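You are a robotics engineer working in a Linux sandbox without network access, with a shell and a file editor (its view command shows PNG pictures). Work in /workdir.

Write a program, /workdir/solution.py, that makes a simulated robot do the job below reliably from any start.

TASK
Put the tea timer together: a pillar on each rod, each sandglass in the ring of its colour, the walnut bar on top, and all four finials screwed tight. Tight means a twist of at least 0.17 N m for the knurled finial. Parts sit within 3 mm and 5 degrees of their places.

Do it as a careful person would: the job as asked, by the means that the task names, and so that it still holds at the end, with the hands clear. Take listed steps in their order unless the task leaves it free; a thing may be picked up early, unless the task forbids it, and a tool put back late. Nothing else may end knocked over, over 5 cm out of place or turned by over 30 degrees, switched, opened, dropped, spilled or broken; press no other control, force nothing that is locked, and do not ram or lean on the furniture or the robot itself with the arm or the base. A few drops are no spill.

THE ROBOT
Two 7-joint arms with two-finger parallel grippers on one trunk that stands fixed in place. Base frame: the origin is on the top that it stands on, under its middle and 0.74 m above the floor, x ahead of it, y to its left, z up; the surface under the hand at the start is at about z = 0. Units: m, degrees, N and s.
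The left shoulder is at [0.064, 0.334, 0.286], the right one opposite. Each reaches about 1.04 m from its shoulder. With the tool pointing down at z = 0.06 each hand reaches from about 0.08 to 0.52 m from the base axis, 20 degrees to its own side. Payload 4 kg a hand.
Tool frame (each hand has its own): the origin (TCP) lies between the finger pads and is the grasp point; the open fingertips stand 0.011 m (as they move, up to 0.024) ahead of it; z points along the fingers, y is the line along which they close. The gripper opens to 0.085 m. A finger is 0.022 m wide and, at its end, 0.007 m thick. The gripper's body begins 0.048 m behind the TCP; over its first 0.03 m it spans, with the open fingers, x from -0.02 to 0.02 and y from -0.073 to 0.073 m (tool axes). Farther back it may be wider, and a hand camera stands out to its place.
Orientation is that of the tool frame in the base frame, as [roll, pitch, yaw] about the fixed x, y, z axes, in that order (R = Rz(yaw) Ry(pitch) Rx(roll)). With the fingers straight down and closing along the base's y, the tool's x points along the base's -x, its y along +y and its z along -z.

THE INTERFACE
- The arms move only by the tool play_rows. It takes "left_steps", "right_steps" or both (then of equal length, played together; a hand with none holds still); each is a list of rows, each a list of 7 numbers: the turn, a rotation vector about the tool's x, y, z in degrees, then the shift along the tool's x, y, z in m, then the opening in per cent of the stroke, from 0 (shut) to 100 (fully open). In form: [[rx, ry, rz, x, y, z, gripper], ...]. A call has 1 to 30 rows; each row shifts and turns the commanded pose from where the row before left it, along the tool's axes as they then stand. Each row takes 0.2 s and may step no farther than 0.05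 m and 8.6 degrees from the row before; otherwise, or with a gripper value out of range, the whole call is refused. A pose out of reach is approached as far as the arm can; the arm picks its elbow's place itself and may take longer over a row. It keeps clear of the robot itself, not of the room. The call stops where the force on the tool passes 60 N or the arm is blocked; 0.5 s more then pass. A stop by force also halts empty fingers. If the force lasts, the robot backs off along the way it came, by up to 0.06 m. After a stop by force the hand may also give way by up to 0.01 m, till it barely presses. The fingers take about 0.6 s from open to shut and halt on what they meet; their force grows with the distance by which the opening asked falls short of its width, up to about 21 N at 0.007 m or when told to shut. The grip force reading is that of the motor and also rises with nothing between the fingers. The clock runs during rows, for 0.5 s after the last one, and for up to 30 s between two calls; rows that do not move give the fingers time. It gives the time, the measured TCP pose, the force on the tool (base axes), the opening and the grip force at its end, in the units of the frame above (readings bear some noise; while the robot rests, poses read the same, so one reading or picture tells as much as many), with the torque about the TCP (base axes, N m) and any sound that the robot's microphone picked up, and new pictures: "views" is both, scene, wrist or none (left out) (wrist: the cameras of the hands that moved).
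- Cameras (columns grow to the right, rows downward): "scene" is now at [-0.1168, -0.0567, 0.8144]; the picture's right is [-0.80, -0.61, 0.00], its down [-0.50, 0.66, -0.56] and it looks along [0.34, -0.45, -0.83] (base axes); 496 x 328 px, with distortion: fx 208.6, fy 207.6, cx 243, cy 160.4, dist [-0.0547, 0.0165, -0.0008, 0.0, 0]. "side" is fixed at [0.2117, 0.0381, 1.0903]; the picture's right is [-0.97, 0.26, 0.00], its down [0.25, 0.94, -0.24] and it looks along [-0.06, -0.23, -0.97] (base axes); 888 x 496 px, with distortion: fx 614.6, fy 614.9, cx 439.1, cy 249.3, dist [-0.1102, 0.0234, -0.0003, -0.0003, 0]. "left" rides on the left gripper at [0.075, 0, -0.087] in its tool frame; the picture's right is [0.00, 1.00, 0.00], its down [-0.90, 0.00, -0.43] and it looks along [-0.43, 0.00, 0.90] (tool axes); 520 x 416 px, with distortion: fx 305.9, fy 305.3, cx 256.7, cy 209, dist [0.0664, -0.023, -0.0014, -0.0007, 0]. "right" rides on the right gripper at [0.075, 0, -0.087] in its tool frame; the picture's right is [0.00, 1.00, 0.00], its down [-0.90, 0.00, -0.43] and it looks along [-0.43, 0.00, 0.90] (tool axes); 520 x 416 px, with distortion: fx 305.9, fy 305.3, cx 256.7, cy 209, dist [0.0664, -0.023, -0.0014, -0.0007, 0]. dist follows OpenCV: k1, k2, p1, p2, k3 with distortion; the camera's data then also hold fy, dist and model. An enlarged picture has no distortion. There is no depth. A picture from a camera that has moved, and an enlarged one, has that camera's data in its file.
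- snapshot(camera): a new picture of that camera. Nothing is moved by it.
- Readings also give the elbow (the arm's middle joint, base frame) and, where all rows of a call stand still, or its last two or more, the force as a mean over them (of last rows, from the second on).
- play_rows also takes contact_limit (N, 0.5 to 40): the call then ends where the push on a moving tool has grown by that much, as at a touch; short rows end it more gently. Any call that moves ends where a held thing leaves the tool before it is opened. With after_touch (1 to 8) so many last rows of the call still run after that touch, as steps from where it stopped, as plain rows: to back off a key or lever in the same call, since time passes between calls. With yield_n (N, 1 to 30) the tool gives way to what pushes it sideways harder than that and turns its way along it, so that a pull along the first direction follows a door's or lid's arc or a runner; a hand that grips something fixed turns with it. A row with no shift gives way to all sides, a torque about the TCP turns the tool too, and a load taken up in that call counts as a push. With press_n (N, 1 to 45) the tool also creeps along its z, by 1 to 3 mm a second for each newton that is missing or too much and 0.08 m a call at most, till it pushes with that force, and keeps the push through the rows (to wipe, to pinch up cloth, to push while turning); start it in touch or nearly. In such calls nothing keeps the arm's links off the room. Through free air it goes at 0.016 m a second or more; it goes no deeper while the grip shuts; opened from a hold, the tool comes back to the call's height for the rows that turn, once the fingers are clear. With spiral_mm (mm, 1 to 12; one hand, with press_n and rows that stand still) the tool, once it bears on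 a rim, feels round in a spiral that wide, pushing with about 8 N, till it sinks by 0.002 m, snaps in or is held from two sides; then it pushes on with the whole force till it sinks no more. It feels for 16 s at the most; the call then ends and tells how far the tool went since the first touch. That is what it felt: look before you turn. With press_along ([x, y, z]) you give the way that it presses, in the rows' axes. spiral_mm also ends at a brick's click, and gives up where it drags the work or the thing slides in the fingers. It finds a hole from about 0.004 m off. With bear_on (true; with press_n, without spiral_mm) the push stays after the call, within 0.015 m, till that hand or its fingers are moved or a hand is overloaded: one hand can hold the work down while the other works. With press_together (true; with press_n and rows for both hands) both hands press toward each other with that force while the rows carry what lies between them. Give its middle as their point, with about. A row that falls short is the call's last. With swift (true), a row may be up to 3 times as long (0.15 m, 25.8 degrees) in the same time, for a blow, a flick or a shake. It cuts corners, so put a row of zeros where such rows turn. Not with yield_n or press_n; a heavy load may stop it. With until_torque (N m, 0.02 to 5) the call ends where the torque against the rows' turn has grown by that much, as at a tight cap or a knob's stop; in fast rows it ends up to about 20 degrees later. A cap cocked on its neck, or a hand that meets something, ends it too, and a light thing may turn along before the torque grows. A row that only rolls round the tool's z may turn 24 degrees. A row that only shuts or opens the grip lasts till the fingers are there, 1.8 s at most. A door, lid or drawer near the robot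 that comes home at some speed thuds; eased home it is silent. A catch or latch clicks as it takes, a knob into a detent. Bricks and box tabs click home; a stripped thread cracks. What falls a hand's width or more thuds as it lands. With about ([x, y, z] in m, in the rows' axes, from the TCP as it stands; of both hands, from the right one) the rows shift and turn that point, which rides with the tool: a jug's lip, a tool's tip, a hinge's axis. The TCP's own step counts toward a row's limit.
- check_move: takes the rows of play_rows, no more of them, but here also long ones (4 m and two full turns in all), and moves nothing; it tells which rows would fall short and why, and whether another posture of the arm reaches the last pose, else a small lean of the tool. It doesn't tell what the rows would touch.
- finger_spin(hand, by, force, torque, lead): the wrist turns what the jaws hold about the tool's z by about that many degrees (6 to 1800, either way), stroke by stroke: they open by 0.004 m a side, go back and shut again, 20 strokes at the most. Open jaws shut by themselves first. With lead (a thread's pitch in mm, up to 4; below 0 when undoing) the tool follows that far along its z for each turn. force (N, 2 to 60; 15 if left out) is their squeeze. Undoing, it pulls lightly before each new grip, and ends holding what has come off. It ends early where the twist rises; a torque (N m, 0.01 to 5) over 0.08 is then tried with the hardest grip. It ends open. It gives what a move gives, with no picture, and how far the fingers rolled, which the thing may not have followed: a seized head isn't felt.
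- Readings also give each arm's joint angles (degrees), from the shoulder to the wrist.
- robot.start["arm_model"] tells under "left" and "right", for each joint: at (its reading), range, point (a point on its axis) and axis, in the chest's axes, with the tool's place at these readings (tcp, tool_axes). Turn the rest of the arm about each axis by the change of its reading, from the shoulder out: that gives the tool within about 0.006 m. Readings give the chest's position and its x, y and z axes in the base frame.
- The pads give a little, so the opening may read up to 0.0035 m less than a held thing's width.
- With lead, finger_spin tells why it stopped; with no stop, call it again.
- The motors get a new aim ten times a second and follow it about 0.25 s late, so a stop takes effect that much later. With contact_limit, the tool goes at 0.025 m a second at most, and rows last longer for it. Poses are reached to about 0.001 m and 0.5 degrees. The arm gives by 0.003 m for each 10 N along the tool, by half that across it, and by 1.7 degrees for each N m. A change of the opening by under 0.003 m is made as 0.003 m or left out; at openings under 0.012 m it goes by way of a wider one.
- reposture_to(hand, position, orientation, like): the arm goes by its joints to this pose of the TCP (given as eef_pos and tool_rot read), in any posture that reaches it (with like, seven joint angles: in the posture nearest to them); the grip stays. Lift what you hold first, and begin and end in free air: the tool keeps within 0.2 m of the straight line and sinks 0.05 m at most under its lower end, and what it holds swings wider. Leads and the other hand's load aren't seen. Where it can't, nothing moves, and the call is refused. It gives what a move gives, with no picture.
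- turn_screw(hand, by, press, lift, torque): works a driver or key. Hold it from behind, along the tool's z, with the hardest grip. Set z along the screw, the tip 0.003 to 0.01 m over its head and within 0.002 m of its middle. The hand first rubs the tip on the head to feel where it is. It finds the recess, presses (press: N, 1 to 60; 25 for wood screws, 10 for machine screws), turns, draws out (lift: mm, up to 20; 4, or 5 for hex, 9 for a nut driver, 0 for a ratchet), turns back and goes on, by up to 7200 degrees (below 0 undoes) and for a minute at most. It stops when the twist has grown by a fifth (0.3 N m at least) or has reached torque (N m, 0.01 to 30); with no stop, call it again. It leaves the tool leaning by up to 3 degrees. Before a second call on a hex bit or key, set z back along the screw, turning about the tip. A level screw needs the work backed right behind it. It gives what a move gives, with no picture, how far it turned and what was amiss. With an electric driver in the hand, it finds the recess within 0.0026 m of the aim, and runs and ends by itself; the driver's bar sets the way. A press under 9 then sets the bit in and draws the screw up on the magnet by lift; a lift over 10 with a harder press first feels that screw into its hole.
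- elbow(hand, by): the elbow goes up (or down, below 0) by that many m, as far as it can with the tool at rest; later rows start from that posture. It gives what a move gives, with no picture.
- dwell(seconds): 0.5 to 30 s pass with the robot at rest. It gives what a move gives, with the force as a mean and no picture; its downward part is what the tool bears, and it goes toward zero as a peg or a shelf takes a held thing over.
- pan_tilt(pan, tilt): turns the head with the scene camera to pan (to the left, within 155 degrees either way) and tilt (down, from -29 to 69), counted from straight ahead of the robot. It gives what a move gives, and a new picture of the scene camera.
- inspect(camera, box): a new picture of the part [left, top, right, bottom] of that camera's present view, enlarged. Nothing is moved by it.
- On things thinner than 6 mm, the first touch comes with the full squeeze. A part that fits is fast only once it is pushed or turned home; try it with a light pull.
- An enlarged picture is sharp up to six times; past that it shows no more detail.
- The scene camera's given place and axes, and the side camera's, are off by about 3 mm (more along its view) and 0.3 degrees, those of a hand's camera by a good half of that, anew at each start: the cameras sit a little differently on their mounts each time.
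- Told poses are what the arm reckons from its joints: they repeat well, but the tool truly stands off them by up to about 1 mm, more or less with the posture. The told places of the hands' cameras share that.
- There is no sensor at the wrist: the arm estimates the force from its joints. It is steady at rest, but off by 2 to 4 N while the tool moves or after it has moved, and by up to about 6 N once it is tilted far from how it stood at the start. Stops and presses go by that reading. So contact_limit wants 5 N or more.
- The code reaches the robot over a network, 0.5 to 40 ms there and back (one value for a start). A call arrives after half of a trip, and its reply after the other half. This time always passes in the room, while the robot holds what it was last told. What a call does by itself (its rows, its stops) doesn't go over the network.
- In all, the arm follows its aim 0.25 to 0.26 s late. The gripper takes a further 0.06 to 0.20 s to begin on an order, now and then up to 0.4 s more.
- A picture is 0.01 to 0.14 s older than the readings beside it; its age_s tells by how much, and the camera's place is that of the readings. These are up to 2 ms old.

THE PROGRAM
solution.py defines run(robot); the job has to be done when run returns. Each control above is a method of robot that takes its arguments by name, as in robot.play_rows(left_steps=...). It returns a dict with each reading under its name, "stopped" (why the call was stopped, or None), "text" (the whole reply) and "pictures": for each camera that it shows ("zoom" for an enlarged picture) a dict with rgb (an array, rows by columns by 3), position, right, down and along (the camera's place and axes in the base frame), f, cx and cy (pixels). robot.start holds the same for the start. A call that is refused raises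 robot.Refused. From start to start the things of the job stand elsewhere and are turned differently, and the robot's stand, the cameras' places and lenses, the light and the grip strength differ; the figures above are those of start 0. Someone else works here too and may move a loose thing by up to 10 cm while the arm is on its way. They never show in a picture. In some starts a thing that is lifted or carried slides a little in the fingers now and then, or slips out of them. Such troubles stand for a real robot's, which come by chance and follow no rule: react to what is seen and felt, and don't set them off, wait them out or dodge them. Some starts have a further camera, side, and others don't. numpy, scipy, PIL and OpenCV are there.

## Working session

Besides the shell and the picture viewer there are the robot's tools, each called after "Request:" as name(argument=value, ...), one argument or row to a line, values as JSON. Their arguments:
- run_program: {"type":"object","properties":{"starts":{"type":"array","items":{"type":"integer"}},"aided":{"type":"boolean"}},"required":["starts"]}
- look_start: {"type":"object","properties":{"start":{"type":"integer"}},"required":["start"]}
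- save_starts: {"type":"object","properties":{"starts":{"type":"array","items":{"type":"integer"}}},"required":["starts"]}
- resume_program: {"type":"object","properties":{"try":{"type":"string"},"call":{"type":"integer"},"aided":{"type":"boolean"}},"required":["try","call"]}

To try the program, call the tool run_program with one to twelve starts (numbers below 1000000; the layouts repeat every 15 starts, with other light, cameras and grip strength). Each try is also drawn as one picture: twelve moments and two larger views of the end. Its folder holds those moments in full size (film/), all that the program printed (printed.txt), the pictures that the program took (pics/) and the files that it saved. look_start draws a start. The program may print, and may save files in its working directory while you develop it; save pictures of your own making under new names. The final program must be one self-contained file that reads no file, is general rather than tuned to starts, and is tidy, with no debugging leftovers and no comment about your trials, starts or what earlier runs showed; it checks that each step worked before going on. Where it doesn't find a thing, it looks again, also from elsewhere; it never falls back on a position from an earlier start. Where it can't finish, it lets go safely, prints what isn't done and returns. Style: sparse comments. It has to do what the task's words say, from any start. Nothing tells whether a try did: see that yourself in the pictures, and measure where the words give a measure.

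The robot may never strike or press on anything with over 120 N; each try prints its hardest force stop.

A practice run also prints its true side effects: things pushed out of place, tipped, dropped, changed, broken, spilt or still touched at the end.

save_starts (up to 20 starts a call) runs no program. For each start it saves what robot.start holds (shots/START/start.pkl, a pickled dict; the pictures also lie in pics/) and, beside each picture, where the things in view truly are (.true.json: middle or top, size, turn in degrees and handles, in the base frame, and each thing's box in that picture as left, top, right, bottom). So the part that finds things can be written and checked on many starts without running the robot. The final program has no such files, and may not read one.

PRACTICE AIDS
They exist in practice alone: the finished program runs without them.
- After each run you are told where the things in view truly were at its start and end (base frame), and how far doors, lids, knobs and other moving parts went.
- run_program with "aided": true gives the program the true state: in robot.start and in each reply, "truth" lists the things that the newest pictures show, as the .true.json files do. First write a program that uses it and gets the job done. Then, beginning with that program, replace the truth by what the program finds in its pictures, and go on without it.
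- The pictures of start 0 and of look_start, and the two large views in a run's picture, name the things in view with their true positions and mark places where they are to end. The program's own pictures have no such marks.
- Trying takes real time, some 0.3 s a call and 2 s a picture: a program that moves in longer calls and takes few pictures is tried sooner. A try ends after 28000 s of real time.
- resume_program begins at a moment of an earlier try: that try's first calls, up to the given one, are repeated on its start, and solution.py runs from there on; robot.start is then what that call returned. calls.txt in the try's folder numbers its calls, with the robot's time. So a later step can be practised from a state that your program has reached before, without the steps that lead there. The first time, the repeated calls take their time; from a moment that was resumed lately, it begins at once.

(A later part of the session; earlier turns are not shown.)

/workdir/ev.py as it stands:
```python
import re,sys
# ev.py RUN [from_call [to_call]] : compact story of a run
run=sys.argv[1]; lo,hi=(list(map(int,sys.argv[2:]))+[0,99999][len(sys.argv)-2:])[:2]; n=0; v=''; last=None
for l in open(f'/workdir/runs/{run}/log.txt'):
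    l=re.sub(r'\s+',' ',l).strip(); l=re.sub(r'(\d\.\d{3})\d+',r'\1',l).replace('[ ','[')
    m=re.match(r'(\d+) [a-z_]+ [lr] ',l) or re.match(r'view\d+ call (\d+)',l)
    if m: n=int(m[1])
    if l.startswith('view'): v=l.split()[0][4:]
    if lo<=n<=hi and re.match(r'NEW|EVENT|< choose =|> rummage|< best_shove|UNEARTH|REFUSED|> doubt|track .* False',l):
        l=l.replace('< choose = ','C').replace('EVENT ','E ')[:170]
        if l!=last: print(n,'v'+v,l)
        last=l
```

View /workdir/pics/a.png

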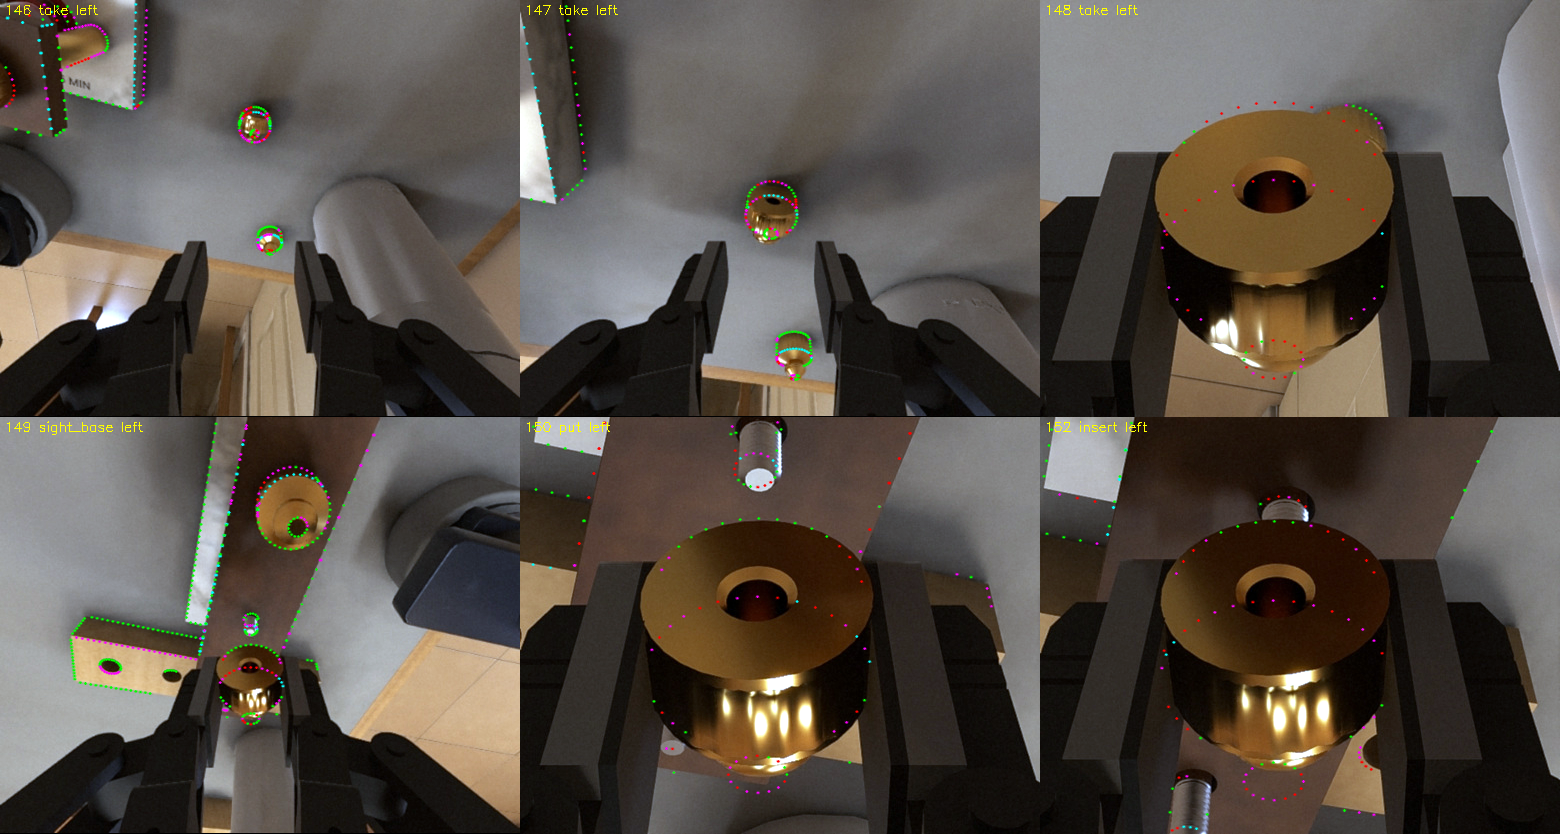

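```bash
cd /workdir && python ev.py 032_start136 0 480 2>/dev/null | grep -v "> rummage" | grep -n "finial\|INJECT" | cut -c1-170
```

```text
11:11 v1 NEW <finial [-0.024 -0.097 -0. ] tilt 0.0 yaw 0.0 sc 0.90/1.00>
12:11 v1 NEW <finial [0.243 -0.138 -0. ] tilt 0.0 yaw 0.0 sc 0.86/1.00>
13:11 v1 NEW <finial [0.007 -0.245 -0. ] tilt 0.0 yaw 0.0 sc 0.84/1.00>
14:11 v1 NEW <finial [0.166 -0.193 -0. ] tilt 0.0 yaw 0.0 sc 0.83/1.00>
23:96 v31 E INJECT pillar 0.54 [0.16 0.05 0.24]
28:139 v42 E INJECT pillar 0.21 [0.18 0.11 0.24]
40:370 v114 C(<finial [0.245 -0.141 0. ] tilt 0.0 yaw 0.0 sc 0.86/1.00>, plan(left,cost 1.6,lean 0), slot(finial,0.03), None) [5.2s]
41:392 v122 E jam finial 2.6
42:401 v126 C(<finial [0.167 -0.197 0. ] tilt 0.0 yaw 0.0 sc 0.83/1.00>, plan(left,cost 1.7,lean 0), slot(finial,0.09), None) [2.8s]
43:412 v128 E Trouble the finial slipped out of the fingers
44:432 v135 UNEARTH finial [133, 134, 135] [0.167 -0.197 0. ] YES sc 0.61 tilt 90 true [0.126, -0.201, 0.013] tilt 90 yaw -85.0 err [-1. -0. -0.]
45:432 v135 C(<finial [0.138 -0.200 0.012] tilt 90.0 yaw -84.9 sc 0.61/1.00>, plan(left,cost 5.1,lean 0), None, [0.381 0.112 0.012]) [8.7s]
46:438 v136 E moved finial [0.138 -0.2 0.013] [-0.011 -0.001 -0.013]
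47:438 v136 C(<finial [-0.023 -0.101 -0. ] tilt 0.0 yaw 0.0 sc 0.90/1.00>, plan(left,cost 1.9,lean 10), slot(finial,0.09), None) [2.5s]
48:472 v145 C(<finial [0.126 -0.202 -0. ] tilt 0.0 yaw -0.0 sc 0.61/1.00>, plan(left,cost 2.0,lean 10), slot(finial,-0.03), None) [1.9s]
```

```bash
cd /workdir && wc -l src/*.py && cat b.sh && cat src/f_eyes.py
```

```text
   145 src/a_base.py
   151 src/b_arm.py
   353 src/c_plan.py
   232 src/d_drive.py
   422 src/e_sight.py
   442 src/f_eyes.py
   437 src/g_job.py
  2182 total
#!/bin/bash
# b.sh [final|noside]
cd /workdir
if [ "$1" = final ]; then cat src/*.py > solution.py; else cat src/*.py tail.py > solution.py; fi
[ "$1" = noside ] && echo "NO_SIDE = True" >> solution.py
[ -n "$2" ] && cat $2 >> solution.py
python3 -m py_compile solution.py && wc -l solution.py


# ---------------------------------------------------------------- keeping track of things

WANTED = {("base", ""): 1, ("holder", ""): 1, ("bar", ""): 1, **{("glass", hue): 1 for hue in RINGS},
          ("pillar", ""): 4, ("finial", ""): 4}
PASS_MARK = {"base": 0.6, "holder": 0.52, "bar": 0.58, "glass": 0.4, "finial": 0.45, "pillar": 0.3}
KEEP_MARK = {"base": 0.3, "bar": 0.35, "glass": 0.24, "finial": 0.28}
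HELD_MARK = {"bar": 0.5, "glass": 0.4, "finial": 0.45, "pillar": 0.28}
SLIDE = {"bar": 0.013, "glass": 0.025, "finial": 0.013, "pillar": 0.03}
FALLEN_MARK, HELD_SLACK, CLOSE = 0.4, 20, 0.5
CELL = 0.01
CELLS = grid((-0.5, -0.9), (1.0, 0.9), CELL)


def standing(kind):
    """The usual ways in which a thing rests at the origin."""
    return {"bar": [frame(BAR_REST * UP), frame()], "base": []}.get(kind, [frame()])


def lying(kind):
    return frame((-HEIGHT[kind] / 2, 0, WIDTH[kind] / 2), turn(1, np.pi / 2))


def settled(thing, solids):
    """The thing with the small errors taken out that its resting on something rules out; None if it rests on nothing."""
    axis, tilts = thing.pose[:3, 2], TILTS[thing.kind]
    if axis[2] < 0 and (thing.kind in ("pillar", "bar") or thing.kind == "glass" and axis[2] < -0.5):
        axis = -axis
    off = np.abs(tilts - np.arccos(min(axis[2], 1)))
    if off.min() < 0.004 / np.abs(marrow(thing.kind)[0]).max():
        axis = (turn(2, np.arctan2(axis[1], axis[0])) @ turn(1, tilts[off.argmin()]))[:, 2]
    across = unit(np.cross(axis, thing.pose[:3, 0]))
    pose = frame(thing.middle - HEIGHT[thing.kind] / 2 * axis, np.stack([np.cross(across, axis), across, axis], 1))
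    skin = apply(pose, edges_of(thing.kind, thing.colour, False)[1][:, 0])
    gaps = np.min([skin[:, 2]] + [solid_distance(solid, skin) for solid in solids], 0)
    drop = gaps[skin[:, 2] < skin[:, 2].min() + 0.0015].min()
    return replace(thing, pose=shifted(pose, -drop * (abs(drop) < 0.004) * UP)) if gaps.min() < 0.004 else None


def refit(view, thing, solids, reach):
    """A resting thing fitted anew, free to move as it could on what it rests on."""
    is_long = thing.kind in ("base", "holder", "bar") or not thing.upright
    tilt = 0.02 * (thing.kind == "pillar" and thing.support is not None)
    return fit(view, thing, solids, (reach, reach, 0, tilt, tilt, 10 * reach * is_long), reach)


def in_fingers(view, thing, tool, solids):
    """A held thing fitted anew, free to slide and to swing between the pads; a great change must be plain to see."""
    pads = frame(apply(tool, 0.01 * UP), turn(2, np.arctan2(tool[1, 1], tool[0, 1]) - np.pi / 2))
    spread = (0.002, 0.0005, 0.003, 0.01, 0.05, 0.01 * (thing.kind == "bar" or not thing.upright))
    seeds = [pads @ frame(-drop * UP, turn(1, tilt)) @ inverse(pads) @ thing.pose
             for tilt in (0, -0.09, 0.09, -0.2, 0.2) for drop in np.arange(-0.004, SLIDE[thing.kind], 0.004)]
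    near = fit(view, thing, solids, spread, 0.002, pads)

    def merit(found):
        swing = np.linalg.norm(found.pose[:3, 2] - thing.pose[:3, 2])
        return found.score - (0.04 * (found is not near) + 0.5 * swing) / max(found.seen, 0.3)

    return max(near, *(fit(view, replace(thing, pose=seed), solids, spread, 0.004, pads) for seed in seeds), key=merit)


def convincing(thing, share):
    mark = PASS_MARK[thing.kind] + 0.1 * (not thing.upright) - 0.17 * (thing.colour == "walnut")
    return thing.seen > share and thing.score > mark


def disc(radius):
    return np.linalg.norm(grid([-radius] * 2, [radius + CELL / 2] * 2, CELL), axis=-1) < radius + 0.003


class Ground:
    """What a run of views shows of the table: where it is bare, and what else stands on it."""

    def __init__(self, space):
        self.space, self.votes = space, np.zeros(CELLS.shape[:2])
        self.reset()

    def reset(self):
        self.views = []
        self.seen, self.bare, self.studied = np.zeros((3,) + CELLS.shape[:2], bool)

    def read(self, view):
        seen = view.sees(CELLS, self.space.solids())
        return seen, seen & (sample(view.tinted("table"), view.project(CELLS)) > 0.5)

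    def vote(self, view):
        seen, bare = self.read(view)
        self.votes += 2 * bare - seen

    def add(self, view):
        seen, bare = self.read(view)
        self.views.append(view)
        self.seen |= seen
        self.bare |= bare
        self.studied |= ndimage.binary_erosion(seen & (np.linalg.norm(CELLS - view.eye, axis=-1) < CLOSE), disc(0.02))

    def outline(self):
        """The corners, as cell numbers, of the hull around the large bare stretches that the work stands by."""
        labels = ndimage.label(ndimage.binary_opening(self.votes > 0, disc(0.02)))[0]
        fixtures = [thing.at for thing in self.space.things if thing.kind not in WIDTH]
        if fixtures:
            beside = np.any([np.linalg.norm(CELLS - at, axis=-1) < 0.13 for at in fixtures + [0]], 0)
            labels *= np.isin(labels, labels[beside])
        sizes = np.bincount(labels.ravel(), labels.ravel() > 0)
        cells = np.argwhere(sizes[labels] > max(0.08 * sizes.max(), 1))
        return cv2.convexHull(np.int32(cells if len(cells) else [(0, 0)]))[:, 0]

    def table(self):
        return cv2.fillConvexPoly(np.zeros(self.votes.shape, np.uint8), self.outline()[:, ::-1].copy(), 1) > 0

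    def depth(self, thing):
        """How far the thing is within the table's outline."""
        return cv2.pointPolygonTest(self.outline(), ((thing.middle - CELLS[0, 0])[:2] / CELL).tolist(), True) * CELL

    def edges(self):
        """The table's long edges with other things seen beyond them: the way out, and how far it is."""
        outline, edges = self.outline(), []
        corners = cv2.approxPolyDP(outline, 2, True)[:, 0]
        for a, b in zip(corners, np.roll(corners, -1, axis=0)):
            out = unit((b - a)[::-1] * [1, -1])
            beyond = ndimage.map_coordinates(self.votes, (np.linspace(a, b, 20) + 4 * out).T, order=0)
            if np.linalg.norm(b - a) * CELL > 0.25 and (beyond < 0).mean() > 0.4:
                edges.append((*out, (outline @ out).max() * CELL + CELLS[0, 0, :2] @ out))
        return np.reshape(edges, (-1, 3))

    def room(self, without=()):
        """Each cell's distance from the known things and the robot's feet."""
        solids = self.space.solids(without) + self.space.feet
        return np.min([solid_distance(solid, CELLS + 0.015 * UP) for solid in solids], 0)

    def way_out(self, thing):
        """A function that tells how far the thing has to be pushed from given points to the open table."""
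        room, steps = self.room([thing]), np.zeros(self.votes.shape)
        reached = ndimage.binary_erosion(self.table(), disc(0.06)) & (room > 0.04) & (self.room(self.space.things) > 0.09)
        for _ in range(40):
            steps += ~reached
            reached = ndimage.binary_dilation(reached, mask=room > 0)
        return lambda points: CELL * ndimage.map_coordinates(steps, (points - CELLS[0, 0]).T[:2] / CELL, order=0).mean()

    def clutter(self):
        """Points in whatever stands on the table besides the known things."""
        taken = self.seen & ~self.bare & ndimage.binary_erosion(self.table(), disc(0.02)) & (self.room() > 0.025)
        feet = CELLS[ndimage.binary_opening(taken, np.ones((2, 2)))]
        points = feet[:, None] + np.arange(0.01, 0.24, 0.015)[:, None] * UP
        clear = np.any([view.sees(points) & (sample(view.tinted("table"), view.project(points)) > 0.5)
                        for view in self.views], 0)
        return points[np.cumsum(clear, 1) == 0]

    def clearings(self, thing, near, count):
        """Poses for the thing on bare spots, the nearest first; one that is not upright may also be laid down."""
        radius = 0.12 if thing.kind == "bar" else 0.04 if thing.upright else 0.06
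        free = ndimage.binary_erosion(self.bare & self.table(), disc(radius)) & (self.room() > radius + 0.015)
        spots = CELLS[::4, ::4][free[::4, ::4]]
        spots = spots[np.argsort(np.linalg.norm(spots - near, axis=1))[:2 * count:2]]
        poses = [shifted(rest.pose, BAR_REST * UP) for rest in self.space.things if (rest.kind, thing.kind) == ("rest", "bar")]
        for i, spot in enumerate(spots):
            poses.append(frame(spot, turn(2, heading(thing.pose))))
            if not thing.upright and thing.kind != "bar":
                poses.append(frame(spot, turn(2, 2.4 * i)) @ lying(thing.kind))
        return poses

    def riddle(self, near):
        """The spot most likely to hold a missing thing; it then counts as studied."""
        open_cells = ndimage.binary_dilation(self.table(), disc(0.06), mask=~self.seen)
        open_cells &= ~self.studied & (self.room() > 0.005)
        promise = ndimage.gaussian_filter(open_cells * np.where(self.bare, 0.05, 1.0 + self.seen), 2.2) * open_cells
        promise = np.minimum(promise, 0.8) * np.exp(-np.linalg.norm(CELLS - near, axis=-1) / 0.2)
        spot = CELLS[np.unravel_index(promise.argmax(), promise.shape)]
        self.studied |= np.linalg.norm(CELLS - spot, axis=-1) < 0.04
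        return spot


class Eyes:
    """Takes pictures, and keeps the list of things true to them."""

    def __init__(self, drive, slots):
        self.drive, self.space, self.slots = drive, drive.space, slots
        pictures = drive.reading["pictures"]
        self.gains = {camera: [balance(picture["rgb"])] for camera, picture in pictures.items()}
        self.corrections = {camera: np.eye(4) for camera in pictures}
        self.lenses = {arm: View(pictures[arm.name], None, None) for arm in self.space.arms}
        for arm, lens in self.lenses.items():
            lens.pose = inverse(drive.tool(arm)) @ lens.pose
        self.ground, self.leads, self.unsure = Ground(self.space), [], set()

    def view(self, camera, picture):
        drive, balls, solids = self.drive, [MAST[:-1] if camera == "scene" else MAST], list(TRUNK_SOLIDS)
        for arm in self.space.arms:
            if arm.name == camera:
                balls += [arm.column, drive.balls(arm)[:10]]
                solids += hand_solids(drive.tool(arm), drive.gap(arm))
            else:
                balls += [arm.column, drive.balls(arm)]
        return View(picture, np.concatenate(balls), solids, np.median(self.gains[camera], 0), self.corrections[camera])

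    def snapshot(self, camera):
        picture = self.drive.call("snapshot", camera=camera)["pictures"][camera]
        self.gains[camera].append(balance(picture["rgb"]))
        return self.view(camera, picture)

    def close_up(self, arm, balls):
        """An enlarged picture by the hand's camera of some balls, given in the tool frame."""
        lens = self.lenses[arm]
        pixels = lens.project(balls[:, :3])
        radii = lens.focal[0] * balls[:, 3:] / np.linalg.norm(balls[:, :3] - lens.eye, axis=1, keepdims=True)
        corners = np.clip([(pixels - radii).min(0), (pixels + radii).max(0)], 0, lens.size)
        reply = self.drive.call("inspect", camera=arm.name, box=np.int32(corners).ravel().tolist())
        view = self.view(arm.name, reply["pictures"]["zoom"])
        view.slack = HELD_SLACK
        return view

    def panorama(self, zoom=2.8):
        """The head camera's view, pieced together from enlarged parts."""
        whole = self.drive.call("snapshot", camera="scene")["pictures"]["scene"]
        size = np.array(whole["rgb"].shape[1::-1])
        focal, centre = zoom * whole["f"], zoom * np.array([whole["cx"], whole["cy"]])
        rgb = np.zeros((*np.int32(zoom * size[::-1]), 3), np.uint8)
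        for share in np.ndindex(3, 3):
            corner = np.array(share) / 2 * (size - size / zoom)
            part = self.drive.call("inspect", camera="scene", box=np.int32([*corner, *corner + size / zoom]).tolist())
            part = part["pictures"]["zoom"]
            scale = focal / part["f"]
            onto = np.c_[scale * np.eye(2), centre - scale * np.array([part["cx"], part["cy"]])]
            cv2.warpAffine(part["rgb"], onto, rgb.shape[1::-1], rgb, borderMode=cv2.BORDER_TRANSPARENT)
        return self.view("scene", {**part, "rgb": rgb, "f": focal, "cx": centre[0], "cy": centre[1]})

    def look_at(self, point, eyes=()):
        """A view of the point by a free hand's camera, from a place away from the given ones."""
        drive = self.drive
        options = [(stop.cost + np.linalg.norm(drive.miss(arm, stop.poses[0])), arm, stop.poses)
                   for arm in self.space.arms if arm not in drive.held
                   for stop in self.space.lookouts(arm, point, self.lenses[arm].pose)
                   if all(np.linalg.norm((stop.poses[0] @ self.lenses[arm].pose)[:3, 3] - eye) > 0.15 for eye in eyes)]
        for _, arm, poses in sorted(options, key=lambda option: option[0])[:4]:
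            with suppress(Blocked):
                drive.travel(arm, poses)
                return self.snapshot(arm.name)
        return None

    def known(self, kind, colour=""):
        return [thing for thing in self.space.things if thing.kind == kind and colour in ("", thing.colour)]

    def missing(self):
        return [key for key, count in WANTED.items() if len(self.known(*key)) < count]

    def move(self, thing, pose):
        for rider in self.space.things:
            if rider.support is thing:
                rider.pose = pose @ inverse(thing.pose) @ rider.pose
        thing.pose = pose

    def finds(self, view, kind, colour, near, within, besides=None):
        """Things of a kind that the view shows besides the known ones; doubtful ones are noted as leads."""
        others = [thing for thing in self.space.things if besides is None or besides not in (thing, thing.support)]
        solids = [solid for thing in others for solid in solids_of(thing)]
        rivals = [thing for thing in others if thing.kind not in ("holder", "rest")]
        for seeds in self.seeds(view, kind, colour, near, within, solids):
            fits = [refit(view, seed, solids, 0.008 if kind in ("base", "holder", "bar") else 0.005) for seed in seeds]
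            for thing in sorted(fits, key=lambda thing: -thing.score):
                is_new = all(np.hypot(*(thing.middle - other.middle)[:2]) > 0.018 for other in rivals)
                if is_new and convincing(thing, 0.5) and (thing.support or self.stands_free(view, thing, solids)):
                    rivals.append(thing)
                    if self.is_plain(view, thing):
                        yield thing
                    elif self.ground.depth(thing) > 0.015:
                        self.leads.append((thing.score, thing.middle))

    def is_plain(self, view, thing):
        """Whether one view is enough to be sure of a find; one far from the base, or that may have fallen, takes several."""
        if thing.kind in WIDTH and self.drive.mishap is not None:
            return False
        is_at_hand = thing.kind == "base" or any(np.linalg.norm(thing.at - base.at) < CLOSE for base in self.known("base"))
        return is_at_hand and thing.upright and (thing.support or thing.kind != "pillar")

    def socketed(self, kind):
        """Pillars as they would stand in the holder."""
        return [Thing(kind, holder.pose @ frame((x, 0, SOCKET_FLOOR)), support=holder)
                for holder in self.known("holder") for x in SOCKETS if kind == "pillar"]

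    def seated(self, kind, colour):
        """Parts as they would sit on the base."""
        return [Thing(kind, base.pose @ frame(slot.seat), colour)
                for base in self.known("base") for slot in self.slots if (slot.kind, slot.colour) == (kind, colour)]

    def seeds(self, view, kind, colour, near, within, solids):
        """Lists of rough poses worth fitting."""
        if kind == "base":
            yield spot_base(view, near, within, solids)
        yield [pillar for pillar in self.socketed(kind) if np.abs(pillar.at - near).max() < within]
        yield [seed for pose in standing(kind) for seed in spot(view, Thing(kind, pose, colour), near, within, solids, 6)]
        if kind in ("pillar", "glass", "finial"):
            yield spot(view, Thing(kind, lying(kind), colour), near, within, solids, 6)

    def stands_free(self, view, thing, solids):
        """Whether the thing is on the table and clear of the solids, with mostly bare table around it."""
        if thing.kind in WIDTH and Space.thing_gap(balls_of(thing), solids) < -0.004:
            return False
        reach = np.linalg.norm(solids_of(thing)[0][1][:2]) + 0.02 + 0.04 * (not thing.upright)
        points = thing.middle * [1, 1, 0] + reach * spokes(36)[0]
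        points = points[view.sees(points, solids + solids_of(thing))]
        is_bare = sample(view.tinted("table"), view.project(points)) > 0.5
        return self.ground.depth(thing) > -0.02 and is_bare.sum() > 0.55 * len(points)

    def track(self, view, thing):
        """Brings a thing's place up to date; tells whether the view shows it."""
        is_close = np.linalg.norm(thing.middle - view.eye) < CLOSE
        near, far = [refit(view, thing, self.space.solids([thing]), reach) for reach in (0.003, 0.009)]
        found = far if far.score > near.score + 0.03 else near
        share = 0.06 if thing.kind == "base" else 0.25
        if not convincing(found, share):
            is_faint = near.seen > share and near.score > KEEP_MARK.get(thing.kind, 1)
            found = next(self.finds(view, thing.kind, thing.colour, thing.at, 0.13, thing), near if is_faint else None)
        if found and (is_close or np.linalg.norm(found.middle - thing.middle) > 0.02):
            self.move(thing, found.pose)
            thing.support = found.support
        return found is not None

    def shows(self, view, thing):
        """Whether the view shows the thing where it is thought to be."""
        found = fit(view, thing, self.space.solids([thing]), (0.001, 0.001, 0.002, 0.02, 0.02, 0), 0.003)
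        return convincing(found, 0.25) and not strayed(found.pose, shifted(thing.pose, -0.002 * UP), 0.0045)

    def review(self, view):
        """Tracks the loose things that the view shows from close by, or that are not yet sure."""
        held = [thing for thing, _ in self.drive.held.values()]
        for thing in list(self.space.things):
            is_loose = thing.kind != "rest" and thing not in held and getattr(thing.support, "kind", "") != "base"
            if is_loose and (thing in self.unsure or np.linalg.norm(thing.middle - view.eye) < CLOSE):
                if rated(view, thing, self.space.solids([thing])).seen > 0.6 and self.track(view, thing):
                    self.unsure.discard(thing)

    def take_in(self, view):
        """Tracks the known things, adds missing ones and maps the ground."""
        self.review(view)
        self.ground.vote(view)
        for (kind, colour), count in WANTED.items():
            lacking = count - len(self.known(kind, colour))
            for thing in islice(self.finds(view, kind, colour, CELLS.mean((0, 1)), 0.8), lacking):
                self.space.things.append(thing)
                if kind == "bar" and thing.at[2] > BAR_REST / 2 and not self.known("rest"):
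                    self.space.things.append(Thing("rest", shifted(thing.pose, -thing.at[2] * UP)))
        self.ground.add(view)
        self.update_space()

    def update_space(self):
        around = [(*thing.middle, 0.13 if thing.upright else min(self.ground.depth(thing), 0.2)) for thing in self.space.things]
        self.space.fence(np.reshape(around, (-1, 4)), self.ground.edges())
        self.space.clutter = KDTree(self.ground.clutter())

    def search(self):
        """Looks with every camera, then from elsewhere for as long as something is missing."""
        self.ground.reset()
        self.unsure, mishap, visited = set(self.space.things), self.drive.mishap, []
        if "side" in self.gains:
            self.take_in(self.snapshot("side"))
        self.take_in(self.panorama())
        for arm in self.space.arms:
            self.take_in(self.snapshot(arm.name))
        for pan in (-60, 0, 60):
            if not self.known("base"):
                self.drive.call("pan_tilt", pan=pan, tilt=60)
                self.take_in(self.panorama())
        near = np.mean([thing.at for thing in self.space.things] or [CELLS.mean((0, 1))], 0)
        if mishap is not None:
            near = mishap
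            self.leads += [(0.42, near)] + [(0.33, thing.at) for thing in self.space.things if thing.kind not in WIDTH]
        for attempt in range(14):
            if not self.missing():
                break
            leads = [(score - 0.7 * np.linalg.norm(spot - near), spot) for score, spot in self.leads
                     if all(np.linalg.norm(spot - other) > 0.06 for other in visited)]
            leads = [lead for lead in leads if lead[0] > 0.15 - 0.05 * attempt]
            spot = max(leads, key=lambda lead: lead[0])[1] if leads else self.ground.riddle(near)
            visited += [spot] * bool(leads)
            self.rummage(spot, 4 if leads or attempt > 7 else 1)
        self.leads, self.drive.mishap = [], mishap if self.missing() else None

    def rummage(self, spot, looks):
        """Looks at a spot from several sides for missing things, however they lie."""
        views = []
        while self.missing() and len(views) < looks:
            view = self.look_at(spot, [view.eye for view in views])
            if view:
                views.append(view)
                self.take_in(view)
            if len(views) > 2 if view else len(views) == 2:
                mark = FALLEN_MARK + 0.12 * bool(view and len(views) < looks)
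                for kind, colour in self.missing():
                    if kind in WIDTH:
                        self.piece_together(views, kind, colour, spot, mark + 0.1 * (kind == "bar"))
            if not view:
                return

    def piece_together(self, views, kind, colour, spot, mark):
        """Adds a part if the views agree on it, and it rests on something and is not a known one."""
        solids = self.space.solids()
        twins = [solid for thing in self.known(kind) for solid in solids_of(thing)]
        found = unearth(views, Thing(kind, frame(), colour), spot, solids)
        for seed in self.socketed(kind) + self.seated(kind, colour):
            if np.hypot(*(seed.at - spot)[:2]) < 0.16:
                likely = fit_all(views, seed, shifted(seed.pose, seed.middle - seed.at), solids)
                found.append(replace(likely, score=likely.score + 0.1))
        found = [settled(thing, solids) for thing in found if thing.score > mark and thing.seen > 0.3]
        for thing in sorted(filter(None, found), key=lambda thing: -thing.score):
            overhang = 0.1 * (thing.score - FALLEN_MARK)  # A sure find may lie past the table's known outline.
            if self.ground.depth(thing) > -overhang and Space.thing_gap(balls_of(thing), twins) > -0.004:
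                self.space.things.append(thing)
                self.update_space()
                return

    def calibrate(self, arm, base):
        """Finds how a hand's camera truly sits, from views of the base with the wrist rolled three ways."""
        points = np.concatenate([grid((-0.06, -0.06), (0.07, 0.07), 0.03).reshape(-1, 3) + z * UP for z in (0.21, 0.25)])
        poses = self.space.rolls(arm, base.at + points, np.radians(np.linspace(-100, 100, 9)))
        costs = self.space.pose_cost(arm, poses, STROKE, self.space.solids()) + 12 * np.linalg.norm(points - 0.2 * UP, axis=1)
        if not np.isfinite(costs.min()):
            return
        poses, views = poses[costs.argmin()], []
        self.drive.travel(arm, poses)
        for leg in (poses[:1], poses[1:5], poses[5:]):
            self.drive.follow(arm, leg)
            views.append(self.snapshot(arm.name))
            self.take_in(views[-1])

        def placed(view, step):
            return replace(base, pose=view.pose @ inverse(nudge(step[6:])) @ inverse(view.pose) @ base.pose @ nudge(step))

        spread = [0.005, 0.005, 0, 0, 0, 0.02] + [0.002] * 3 + [0.004] * 3
        step = adjust(views, placed, self.space.solids([base]), spread, 0.007)
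        self.corrections[arm.name] = self.corrections[arm.name] @ nudge(step[6:])
        self.move(base, base.pose @ nudge(step))

    def gauge(self, arm):
        """Measures how the held thing has tilted or slid in the fingers; tells whether it is seen there."""
        thing, tool = self.drive.held[arm][0], self.drive.tool(arm)
        balls = np.concatenate([balls_of(thing) + [0, 0, -drop, 0.008] for drop in (0, SLIDE[thing.kind])])
        found = in_fingers(self.close_up(arm, moved_balls(inverse(tool), balls)), thing, tool, self.space.solids([thing]))
        is_held = found.seen > 0.2 and found.score > HELD_MARK[thing.kind]
        if is_held:
            self.drive.held[arm], thing.pose = (thing, inverse(tool) @ found.pose), found.pose
        return is_held
```

```bash
cd /workdir && cat src/g_job.py | head -420
```

```text
# ---------------------------------------------------------------- the job

@dataclass(eq=False)
class Slot:
    """A part's place on the base, and how far above it the part first meets its rod or ring."""
    kind: str
    colour: str
    seat: tuple
    mouth: float
    thing: Thing | None = None
    done: bool = False

    @property
    def name(self):
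        return Thing(self.kind, None, self.colour).name


def tool_for(kind, pose, grasp, near):
    """Of the tool poses that go with a thing's pose and a grasp, the nearest to the given one."""
    tools = Space.spins(kind, pose) @ inverse(grasp)
    return tools[np.abs(tools - near).sum((1, 2)).argmin()]


class Job:
    def __init__(self, robot):
        self.space = Space([Arm(name, robot.start) for name in ("left", "right")], robot.start)
        self.drive = Driver(robot, self.space)
        self.base, self.shoved_from = None, []
        self.slots = [Slot("pillar", "", (x, 0, SLAB[2]), ROD_TIP - SLAB[2]) for x in RODS]
        self.slots += [Slot("glass", hue, (x, 0, SLAB[2] - SEAT_DEPTH), SEAT_DEPTH) for hue, x in RINGS.items()]
        self.slots += [Slot("bar", "", (0, 0, BAR_SEAT), ROD_TIP - BAR_SEAT)]
        self.slots += [Slot("finial", "", (x, 0, THREAD_START), ROD_TIP - THREAD_START) for x in RODS]
        self.eyes = Eyes(self.drive, self.slots)

    def assemble(self):
        self.eyes.search()
        if not self.eyes.known("base"):
            raise Trouble("the base was not found")
        self.base = self.eyes.known("base")[0]
        for arm in self.space.arms:
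            with suppress(Blocked):
                self.eyes.calibrate(arm, self.base)
        trouble, setbacks = None, 0
        for _ in range(90):
            try:
                if trouble:
                    self.recover(trouble)
                    trouble = None
                if not self.advance():
                    return
            except Trouble as error:
                trouble, setbacks = error, setbacks + 1
                if setbacks > 20:
                    raise

    def advance(self):
        """Does the next step; tells whether there was one."""
        self.adopt()
        pending = [slot for slot in self.slots if not slot.done]
        slots = [slot for slot in pending if slot.kind == pending[0].kind]
        if not slots:
            return False
        for slot in slots:
            if slot.thing:
                self.screw(slot)
                return True
        if len(self.loose(slots[0].kind)) < len(slots):
            self.eyes.search()
            if self.adopt():
                return True
        if slots[0].kind == "bar":
            self.check_unfixed()
        loose = self.loose(slots[0].kind)
        if not loose:
            raise Trouble(f"no {slots[0].name} was found")
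        self.move_one(loose, slots)
        return True

    def move_one(self, loose, slots):
        """Brings one of the parts nearer to its slot, a fallen one first, making room for it if need be."""
        fallen = [thing for thing in loose if not thing.upright][:1]
        first = (fallen or loose)[0]
        choice = self.choose(fallen or loose, slots)
        shove = None if choice else self.best_shove(first)
        if not (choice or shove and shove.frees):
            choice = self.set_aside(first) or fallen and self.choose(loose, slots)
        if choice:
            thing, plan, slot, spot = choice
            if self.take(thing, plan):
                self.put(plan.arm, slot, spot)
                self.space.refused, self.shoved_from = [], []
        elif shove:
            self.push(first, shove)
        else:
            raise Trouble(f"no way was found to bring a {first.name} to its place", first)

    def loose(self, kind):
        return [thing for thing in self.eyes.known(kind) if thing.support is not self.base]

    def seat(self, slot, thing):
        thing.pose, thing.support = self.goal(slot), self.base
        slot.thing, slot.done = thing, slot.kind != "finial"

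    def fills(self, slot, thing):
        x, y, above = thing.at - self.goal(slot)[:3, 3]
        return thing.colour == slot.colour and thing.upright and np.hypot(x, y) < 0.003 and -0.008 < above < SEATED

    def adopt(self):
        """Counts loose parts that are seen in their places as put there; tells whether there were any."""
        pairs = [(slot, thing) for slot in self.slots if not slot.thing for thing in self.loose(slot.kind)
                 if self.fills(slot, thing)]
        for pair in pairs:
            self.seat(*pair)
        self.base.colour = "" if self.loose("bar") or not self.eyes.known("bar") else "walnut"
        return bool(pairs)

    def goal(self, slot):
        return self.base.pose @ frame(slot.seat)

    def choose(self, loose, slots):
        """The part to move next and the way to do it, with its slot or else a spot to take it from again; or None."""
        plans = {}
        for thing in loose:
            fitting = [slot for slot in slots if slot.colour == thing.colour]
            ways = self.space.transfers(thing, [self.goal(slot) for slot in fitting])
            plans.update({(thing, slot): way for slot, way in zip(fitting, ways)})
        costs = np.array([[getattr(plans.get((thing, slot), Transfer), "cost", 50) for slot in slots] for thing in loose])
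        pairs = [(loose[i], slots[j]) for i, j in zip(*linear_sum_assignment(costs))]
        options = [(plans[pair].cost, pair[0], plans[pair], pair[1], None) for pair in pairs if plans.get(pair)]
        limit = min([option[0] for option in options], default=np.inf) - 2
        for thing, slot in plans if limit > 2 else []:
            if (thing, slot) in pairs or thing.colour:
                options += self.relays(thing, self.goal(slot), limit)
        return min(options, key=lambda option: option[0])[1:] if options else None

    def relays(self, thing, goal, limit):
        """The ways to bring a thing to a bare spot from which it can go to the goal, or where it is more upright."""
        spots = self.eyes.ground.clearings(thing, (thing.at + goal[:3, 3]) / 2, 20)
        options = []
        for spot, first in zip(spots, self.space.transfers(thing, spots, limit)):
            if first and first.cost < limit:
                second = self.space.transfers(replace(thing, pose=spot), [goal], limit - first.cost)[0]
                onward = second.cost if second else 12 if spot[2, 2] > thing.pose[2, 2] + 0.3 else 30
                if first.cost + onward < limit and (second or not thing.upright):
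                    limit = first.cost + onward
                    options.append((limit + 2, thing, first, None, spot))
        return options

    def set_aside(self, thing):
        """A sandglass that stands close by the thing, with a way to bring it to a spot farther off; or None."""
        gaps = {glass: ball_distance(balls_of(glass), balls_of(thing)) for glass in self.loose("glass") if glass is not thing}
        for glass in sorted(gaps, key=gaps.get):
            if glass.upright and gaps[glass] < 0.09:
                spots = [spot for spot in self.eyes.ground.clearings(glass, glass.at, 20)
                         if np.linalg.norm(spot[:3, 3] - thing.middle) > 0.18]
                options = [(plan, spot) for plan, spot in zip(self.space.transfers(glass, spots), spots) if plan]
                if options:
                    plan, spot = min(options, key=lambda option: option[0].cost)
                    return glass, plan, None, spot
        return None

    def best_shove(self, thing):
        """A push that lets a hemmed-in part be gripped, or else brings it nearer to the open table; or None."""
        if thing.upright and thing.kind in ("pillar", "glass"):
            return None
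        space, ground, pose = self.space, self.eyes.ground, thing.pose
        best, limit, way_out = None, np.inf, ground.way_out(thing)
        for shove in sorted(space.shoves(thing), key=lambda shove: shove.stop.cost):
            thing.pose = shifted(pose, shove.way)
            if shove.stop.cost < limit and ground.depth(thing) > 0.04:
                regrip = space.transfers(thing, [thing.pose], min(20, limit - shove.stop.cost))[0]
                repeats = sum(np.linalg.norm(thing.middle - middle) < 0.015 for middle in self.shoved_from)
                cost = shove.stop.cost + 80 * repeats + (regrip.cost if regrip else 40 + 700 * way_out(balls_of(thing)[:, :3]))
                if cost < limit:
                    best, limit = replace(shove, frees=regrip is not None), cost
        thing.pose = pose
        return best

    def push(self, thing, shove):
        """Pushes a part with the shut fingers, then looks where it went."""
        drive, arm, poses = self.drive, shove.arm, shove.stop.poses
        drive.grip(arm, 0)
        self.approach(arm, shove.stop)
        self.space.refused.append((arm, poses[0]))
        self.shoved_from.append(thing.middle)
        thing.pose = shifted(thing.pose, shove.way)
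        drive.lose(thing)
        drive.glide(arm, poses[1:3])
        drive.follow(arm, poses[3:], 0.005, touch=9)
        drive.follow(arm, [shifted(drive.aim[arm], -0.005 * unit(shove.way))])
        self.take_stock()

    def approach(self, arm, stop):
        """Goes to the top of a stop's way; a way that the arm cannot take is not planned again."""
        try:
            self.drive.travel(arm, stop.poses)
            if not self.drive.can_follow(arm, stop.poses[1:]):
                raise Blocked(f"the {arm.name} arm cannot go down there")
        except Blocked:
            self.space.refused.append((arm, stop.poses[0]))
            raise

    def take(self, thing, plan):
        """Picks the thing up; tells whether it was where the plan had it."""
        drive, eyes, arm, poses = self.drive, self.eyes, plan.arm, plan.pick.poses
        drive.grip(arm, open_gap(thing.kind, thing.pose))
        self.approach(arm, plan.pick)
        view = eyes.snapshot(arm.name)
        eyes.review(view)
        if not eyes.track(view, thing):
            self.space.refused.append((arm, poses[0]))
            self.doubt(thing, view)
            return False
        tool = tool_for(thing.kind, thing.pose, plan.grasp, poses[-1])
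        if strayed(tool, poses[-1], 0.004):
            return False
        drive.glide(arm, shifted(poses[1:-1], tool[:3, 3] - poses[-1, :3, 3]))
        is_there = eyes.track(eyes.snapshot(arm.name), thing)
        closer = tool_for(thing.kind, thing.pose, plan.grasp, tool)
        if not is_there or strayed(closer, tool, 0.003):
            if not is_there:
                self.space.refused.append((arm, poses[0]))
            drive.follow(arm, poses[-2::-1])
            return False
        for _ in range(2):
            if drive.follow(arm, [closer], 0.005, touch=8):
                break
        if np.linalg.norm(drive.miss(arm, closer)) > 0.003:
            self.space.refused.append((arm, poses[0]))
            raise Trouble(f"something was in the way to the {thing.name}", thing)
        drive.settle(arm, closer, 0.0006)
        drive.grip(arm, 0)
        drive.check_width(arm, thing.kind, thing)
        grasp = inverse(drive.tool(arm)) @ closer @ plan.grasp
        grasp[1, 3], thing.support = 0.0, None
        drive.held[arm] = thing, grasp
        if not drive.follow(arm, shifted(poses[-2::-1], closer[:3, 3] - poses[-1, :3, 3])):
            raise Trouble(f"the {thing.name} would not come up")
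        if not eyes.gauge(arm):
            raise Trouble(f"the {thing.name} does not sit in the fingers as it should", thing)
        return True

    def doubt(self, thing, view):
        """Looks for a thing from elsewhere; one that is not there is struck off and searched for."""
        other = self.eyes.look_at(thing.middle, [view.eye])
        if not (other and self.eyes.track(other, thing)):
            self.drive.lose(thing)
            self.eyes.search()

    def sight_base(self, arm):
        """Measures the base from the hand, stepping aside if the load hides it."""
        drive, eyes, here = self.drive, self.eyes, self.drive.aim[arm]
        if drive.held[arm][0].kind != "bar" and eyes.track(eyes.snapshot(arm.name), self.base):
            return
        asides = shifted(here, np.outer([-0.09, 0.09], here[:3, 1]))
        costs = self.space.pose_cost(arm, asides[:, None], drive.gap(arm), self.space.solids([drive.held[arm][0]]))
        for aside in asides[np.argsort(costs)[:np.isfinite(costs).sum()]]:
            drive.travel(arm, np.array([aside, here]))
            is_seen = eyes.track(eyes.snapshot(arm.name), self.base)
            drive.follow(arm, [here])
            if is_seen:
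                return
        self.space.refused.append((arm, here))
        raise Trouble("the base is not seen where it was")

    def bring(self, arm, slot, spot):
        """Carries the held thing over its slot or spot; returns the way down and a function for the tool's last pose."""
        drive, thing = self.drive, self.drive.held[arm][0]

        def goal():
            return self.goal(slot) if slot else spot

        def end():
            return tool_for(thing.kind, goal(), drive.held[arm][1], stop.poses[-1])

        for _ in range(4):
            stop = self.space.place(arm, thing, drive.held[arm][1], goal())
            if np.isfinite(stop.cost):
                with suppress(Blocked):
                    self.approach(arm, stop)
                    if slot:
                        self.sight_base(arm)
                    self.eyes.gauge(arm)
                    if not strayed(end(), stop.poses[-1], 0.006):
                        return stop.poses, end
        raise Trouble(f"the {thing.name} could not be brought over its place")

    def put(self, arm, slot, spot=None):
        """Sets the held thing into its slot, or else down on the spot."""
        drive, thing = self.drive, self.drive.held[arm][0]
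        poses, end = self.bring(arm, slot, spot)
        self.insert(arm, end, slot.mouth if slot else 0.0)
        drive.release(arm, open_gap(thing.kind, thing.pose))
        if slot:
            self.seat(slot, thing)
        else:
            thing.pose = spot
        drive.follow(arm, shifted(poses[-2::-1], -drive.miss(arm, poses[-1]) * [1, 1, 0]))
        view = self.eyes.snapshot(arm.name)
        if slot:
            self.confirm([slot], view)
        elif not self.eyes.track(view, thing):
            self.doubt(thing, view)

    def insert(self, arm, end, mouth):
        """Lowers the held thing until it rests with the tool at end(), measuring anew before each attempt."""
        drive, eyes, thing = self.drive, self.eyes, self.drive.held[arm][0]
        for attempt in range(5):
            over = shifted(end(), (mouth + 0.005) * UP)
            drive.glide(arm, [over])
            if mouth and thing.kind != "bar":
                eyes.track(eyes.snapshot(arm.name), self.base)
            eyes.gauge(arm)
            if strayed(shifted(end(), (mouth + 0.005) * UP), over, 0.006):
                continue
            over = shifted(end(), (mouth + 0.003) * UP)
            drive.glide(arm, [over])
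            drive.settle(arm, over)
            if self.lower(arm, end) < (SEATED if mouth else 0.004 * (1 + attempt)):
                return
            if attempt and mouth:
                drive.feel_in(arm)
                if self.lower(arm, end) < SEATED:
                    return
        raise Trouble(f"the {thing.name} would not go into its place", thing)

    def lower(self, arm, end):
        """Goes straight down by touch; returns how far above its seat the held thing is then seen to be."""
        drive, left = self.drive, np.inf
        for _ in range(3):
            drive.follow(arm, [shifted(drive.aim[arm], ((end() - drive.aim[arm])[2, 3] - 0.005) * UP)], 0.003, touch=6)
            before, left = left, -drive.miss(arm, end())[2]
            if left < SEATED or before - left < 0.001:
                break
        self.eyes.gauge(arm)
        return -drive.miss(arm, end())[2]

    def confirm(self, slots, view=None):
        """Checks in pictures that the parts are in their places; those that are not are struck off."""
        eyes, tried = self.eyes, []
        while slots and len(tried) < 3:
            view = view or eyes.look_at(np.mean([slot.thing.middle for slot in slots], 0), tried)
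            if not view:
                break
            eyes.track(view, self.base)
            slots, tried, view = [slot for slot in slots if not eyes.shows(view, slot.thing)], tried + [view.eye], None
        for slot in slots:
            self.drive.lose(slot.thing)
            slot.thing, slot.done = None, False
        if slots:
            raise Trouble(f"the {slots[0].name} is not in its place")

    def check_unfixed(self):
        """The sandglasses can be knocked over until the bar is on, and a finial can fall until it is screwed on."""
        self.confirm([slot for slot in self.slots
                      if slot.thing and (not slot.done or slot.kind == "glass" and not self.base.colour)])

    def screw(self, slot):
        """Runs a finial down its rod, one stroke of the wrist at a time, and tightens it."""
        drive, finial = self.drive, slot.thing
        arm, stop, stroke = min(((arm, *self.space.wrenches(arm, finial)) for arm in self.space.arms),
                                key=lambda option: option[1].cost + np.linalg.norm(drive.miss(option[0], option[1].poses[0])))
        if not np.isfinite(stop.cost):
            raise Trouble("no hand can turn the finial")
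        drive.grip(arm, open_gap("finial"))
        planned = finial.at
        self.approach(arm, stop)
        if not self.eyes.track(self.eyes.snapshot(arm.name), self.base):
            self.space.refused.append((arm, stop.poses[0]))
            raise Trouble("the base is not seen where it was")
        if np.linalg.norm(finial.at - planned) > 0.004:
            return
        pose = shifted(stop.poses[-1], finial.at - planned)
        drive.glide(arm, [pose])
        drive.settle(arm, pose)
        pose = shifted(drive.aim[arm], (FINIAL_SEAT - finial.at[2]) * UP)
        while (thread := finial.at[2] - FINIAL_SEAT) > 0.0001:
            drive.wind(arm, shifted(pose, thread * UP), stroke)
            finial.pose = shifted(finial.pose, -min(PITCH * stroke / (2 * np.pi), thread) * UP)
        self.tighten(arm, pose, stroke)
        drive.follow(arm, [shifted(drive.aim[arm], 0.05 * UP)])
        slot.done = True

    def tighten(self, arm, pose, stroke):
        """Twists until the torque is felt, then on with the fingertips holding the bar down, which eases the finial tighter."""
        for torque in TORQUES:
            is_tight = any(self.drive.twist(arm, pose, stroke, torque) for _ in range(int(7 / stroke) + 1))
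            for _ in range(1 if is_tight else 2):
                self.drive.wind(arm, pose, stroke, dip=0.0035)
            if is_tight:
                return
        raise Trouble("a finial does not get tight")

    def let_go(self):
        """Sets down whatever is held and takes the hands up out of the things."""
        drive = self.drive
        for arm in self.space.arms:
            if arm not in drive.held and drive.opening[arm] == 0:
                drive.grip(arm, drive.gap(arm) + 0.012)
            drive.rise(arm)
        for arm, (thing, _) in list(drive.held.items()):
            for spot in self.eyes.ground.clearings(thing, thing.at, 20):
                if arm in drive.held:
                    with suppress(Trouble):
                        self.put(arm, None, spot)
            if arm in drive.held:
                raise Trouble(f"the {thing.name} could not be set down")

    def take_stock(self):
        self.let_go()
        self.eyes.search()
        self.adopt()
        self.check_unfixed()

    def recover(self, trouble):
        self.let_go()
        if trouble.suspect in self.space.things and not self.drive.held:
            self.drive.lose(trouble.suspect)
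```

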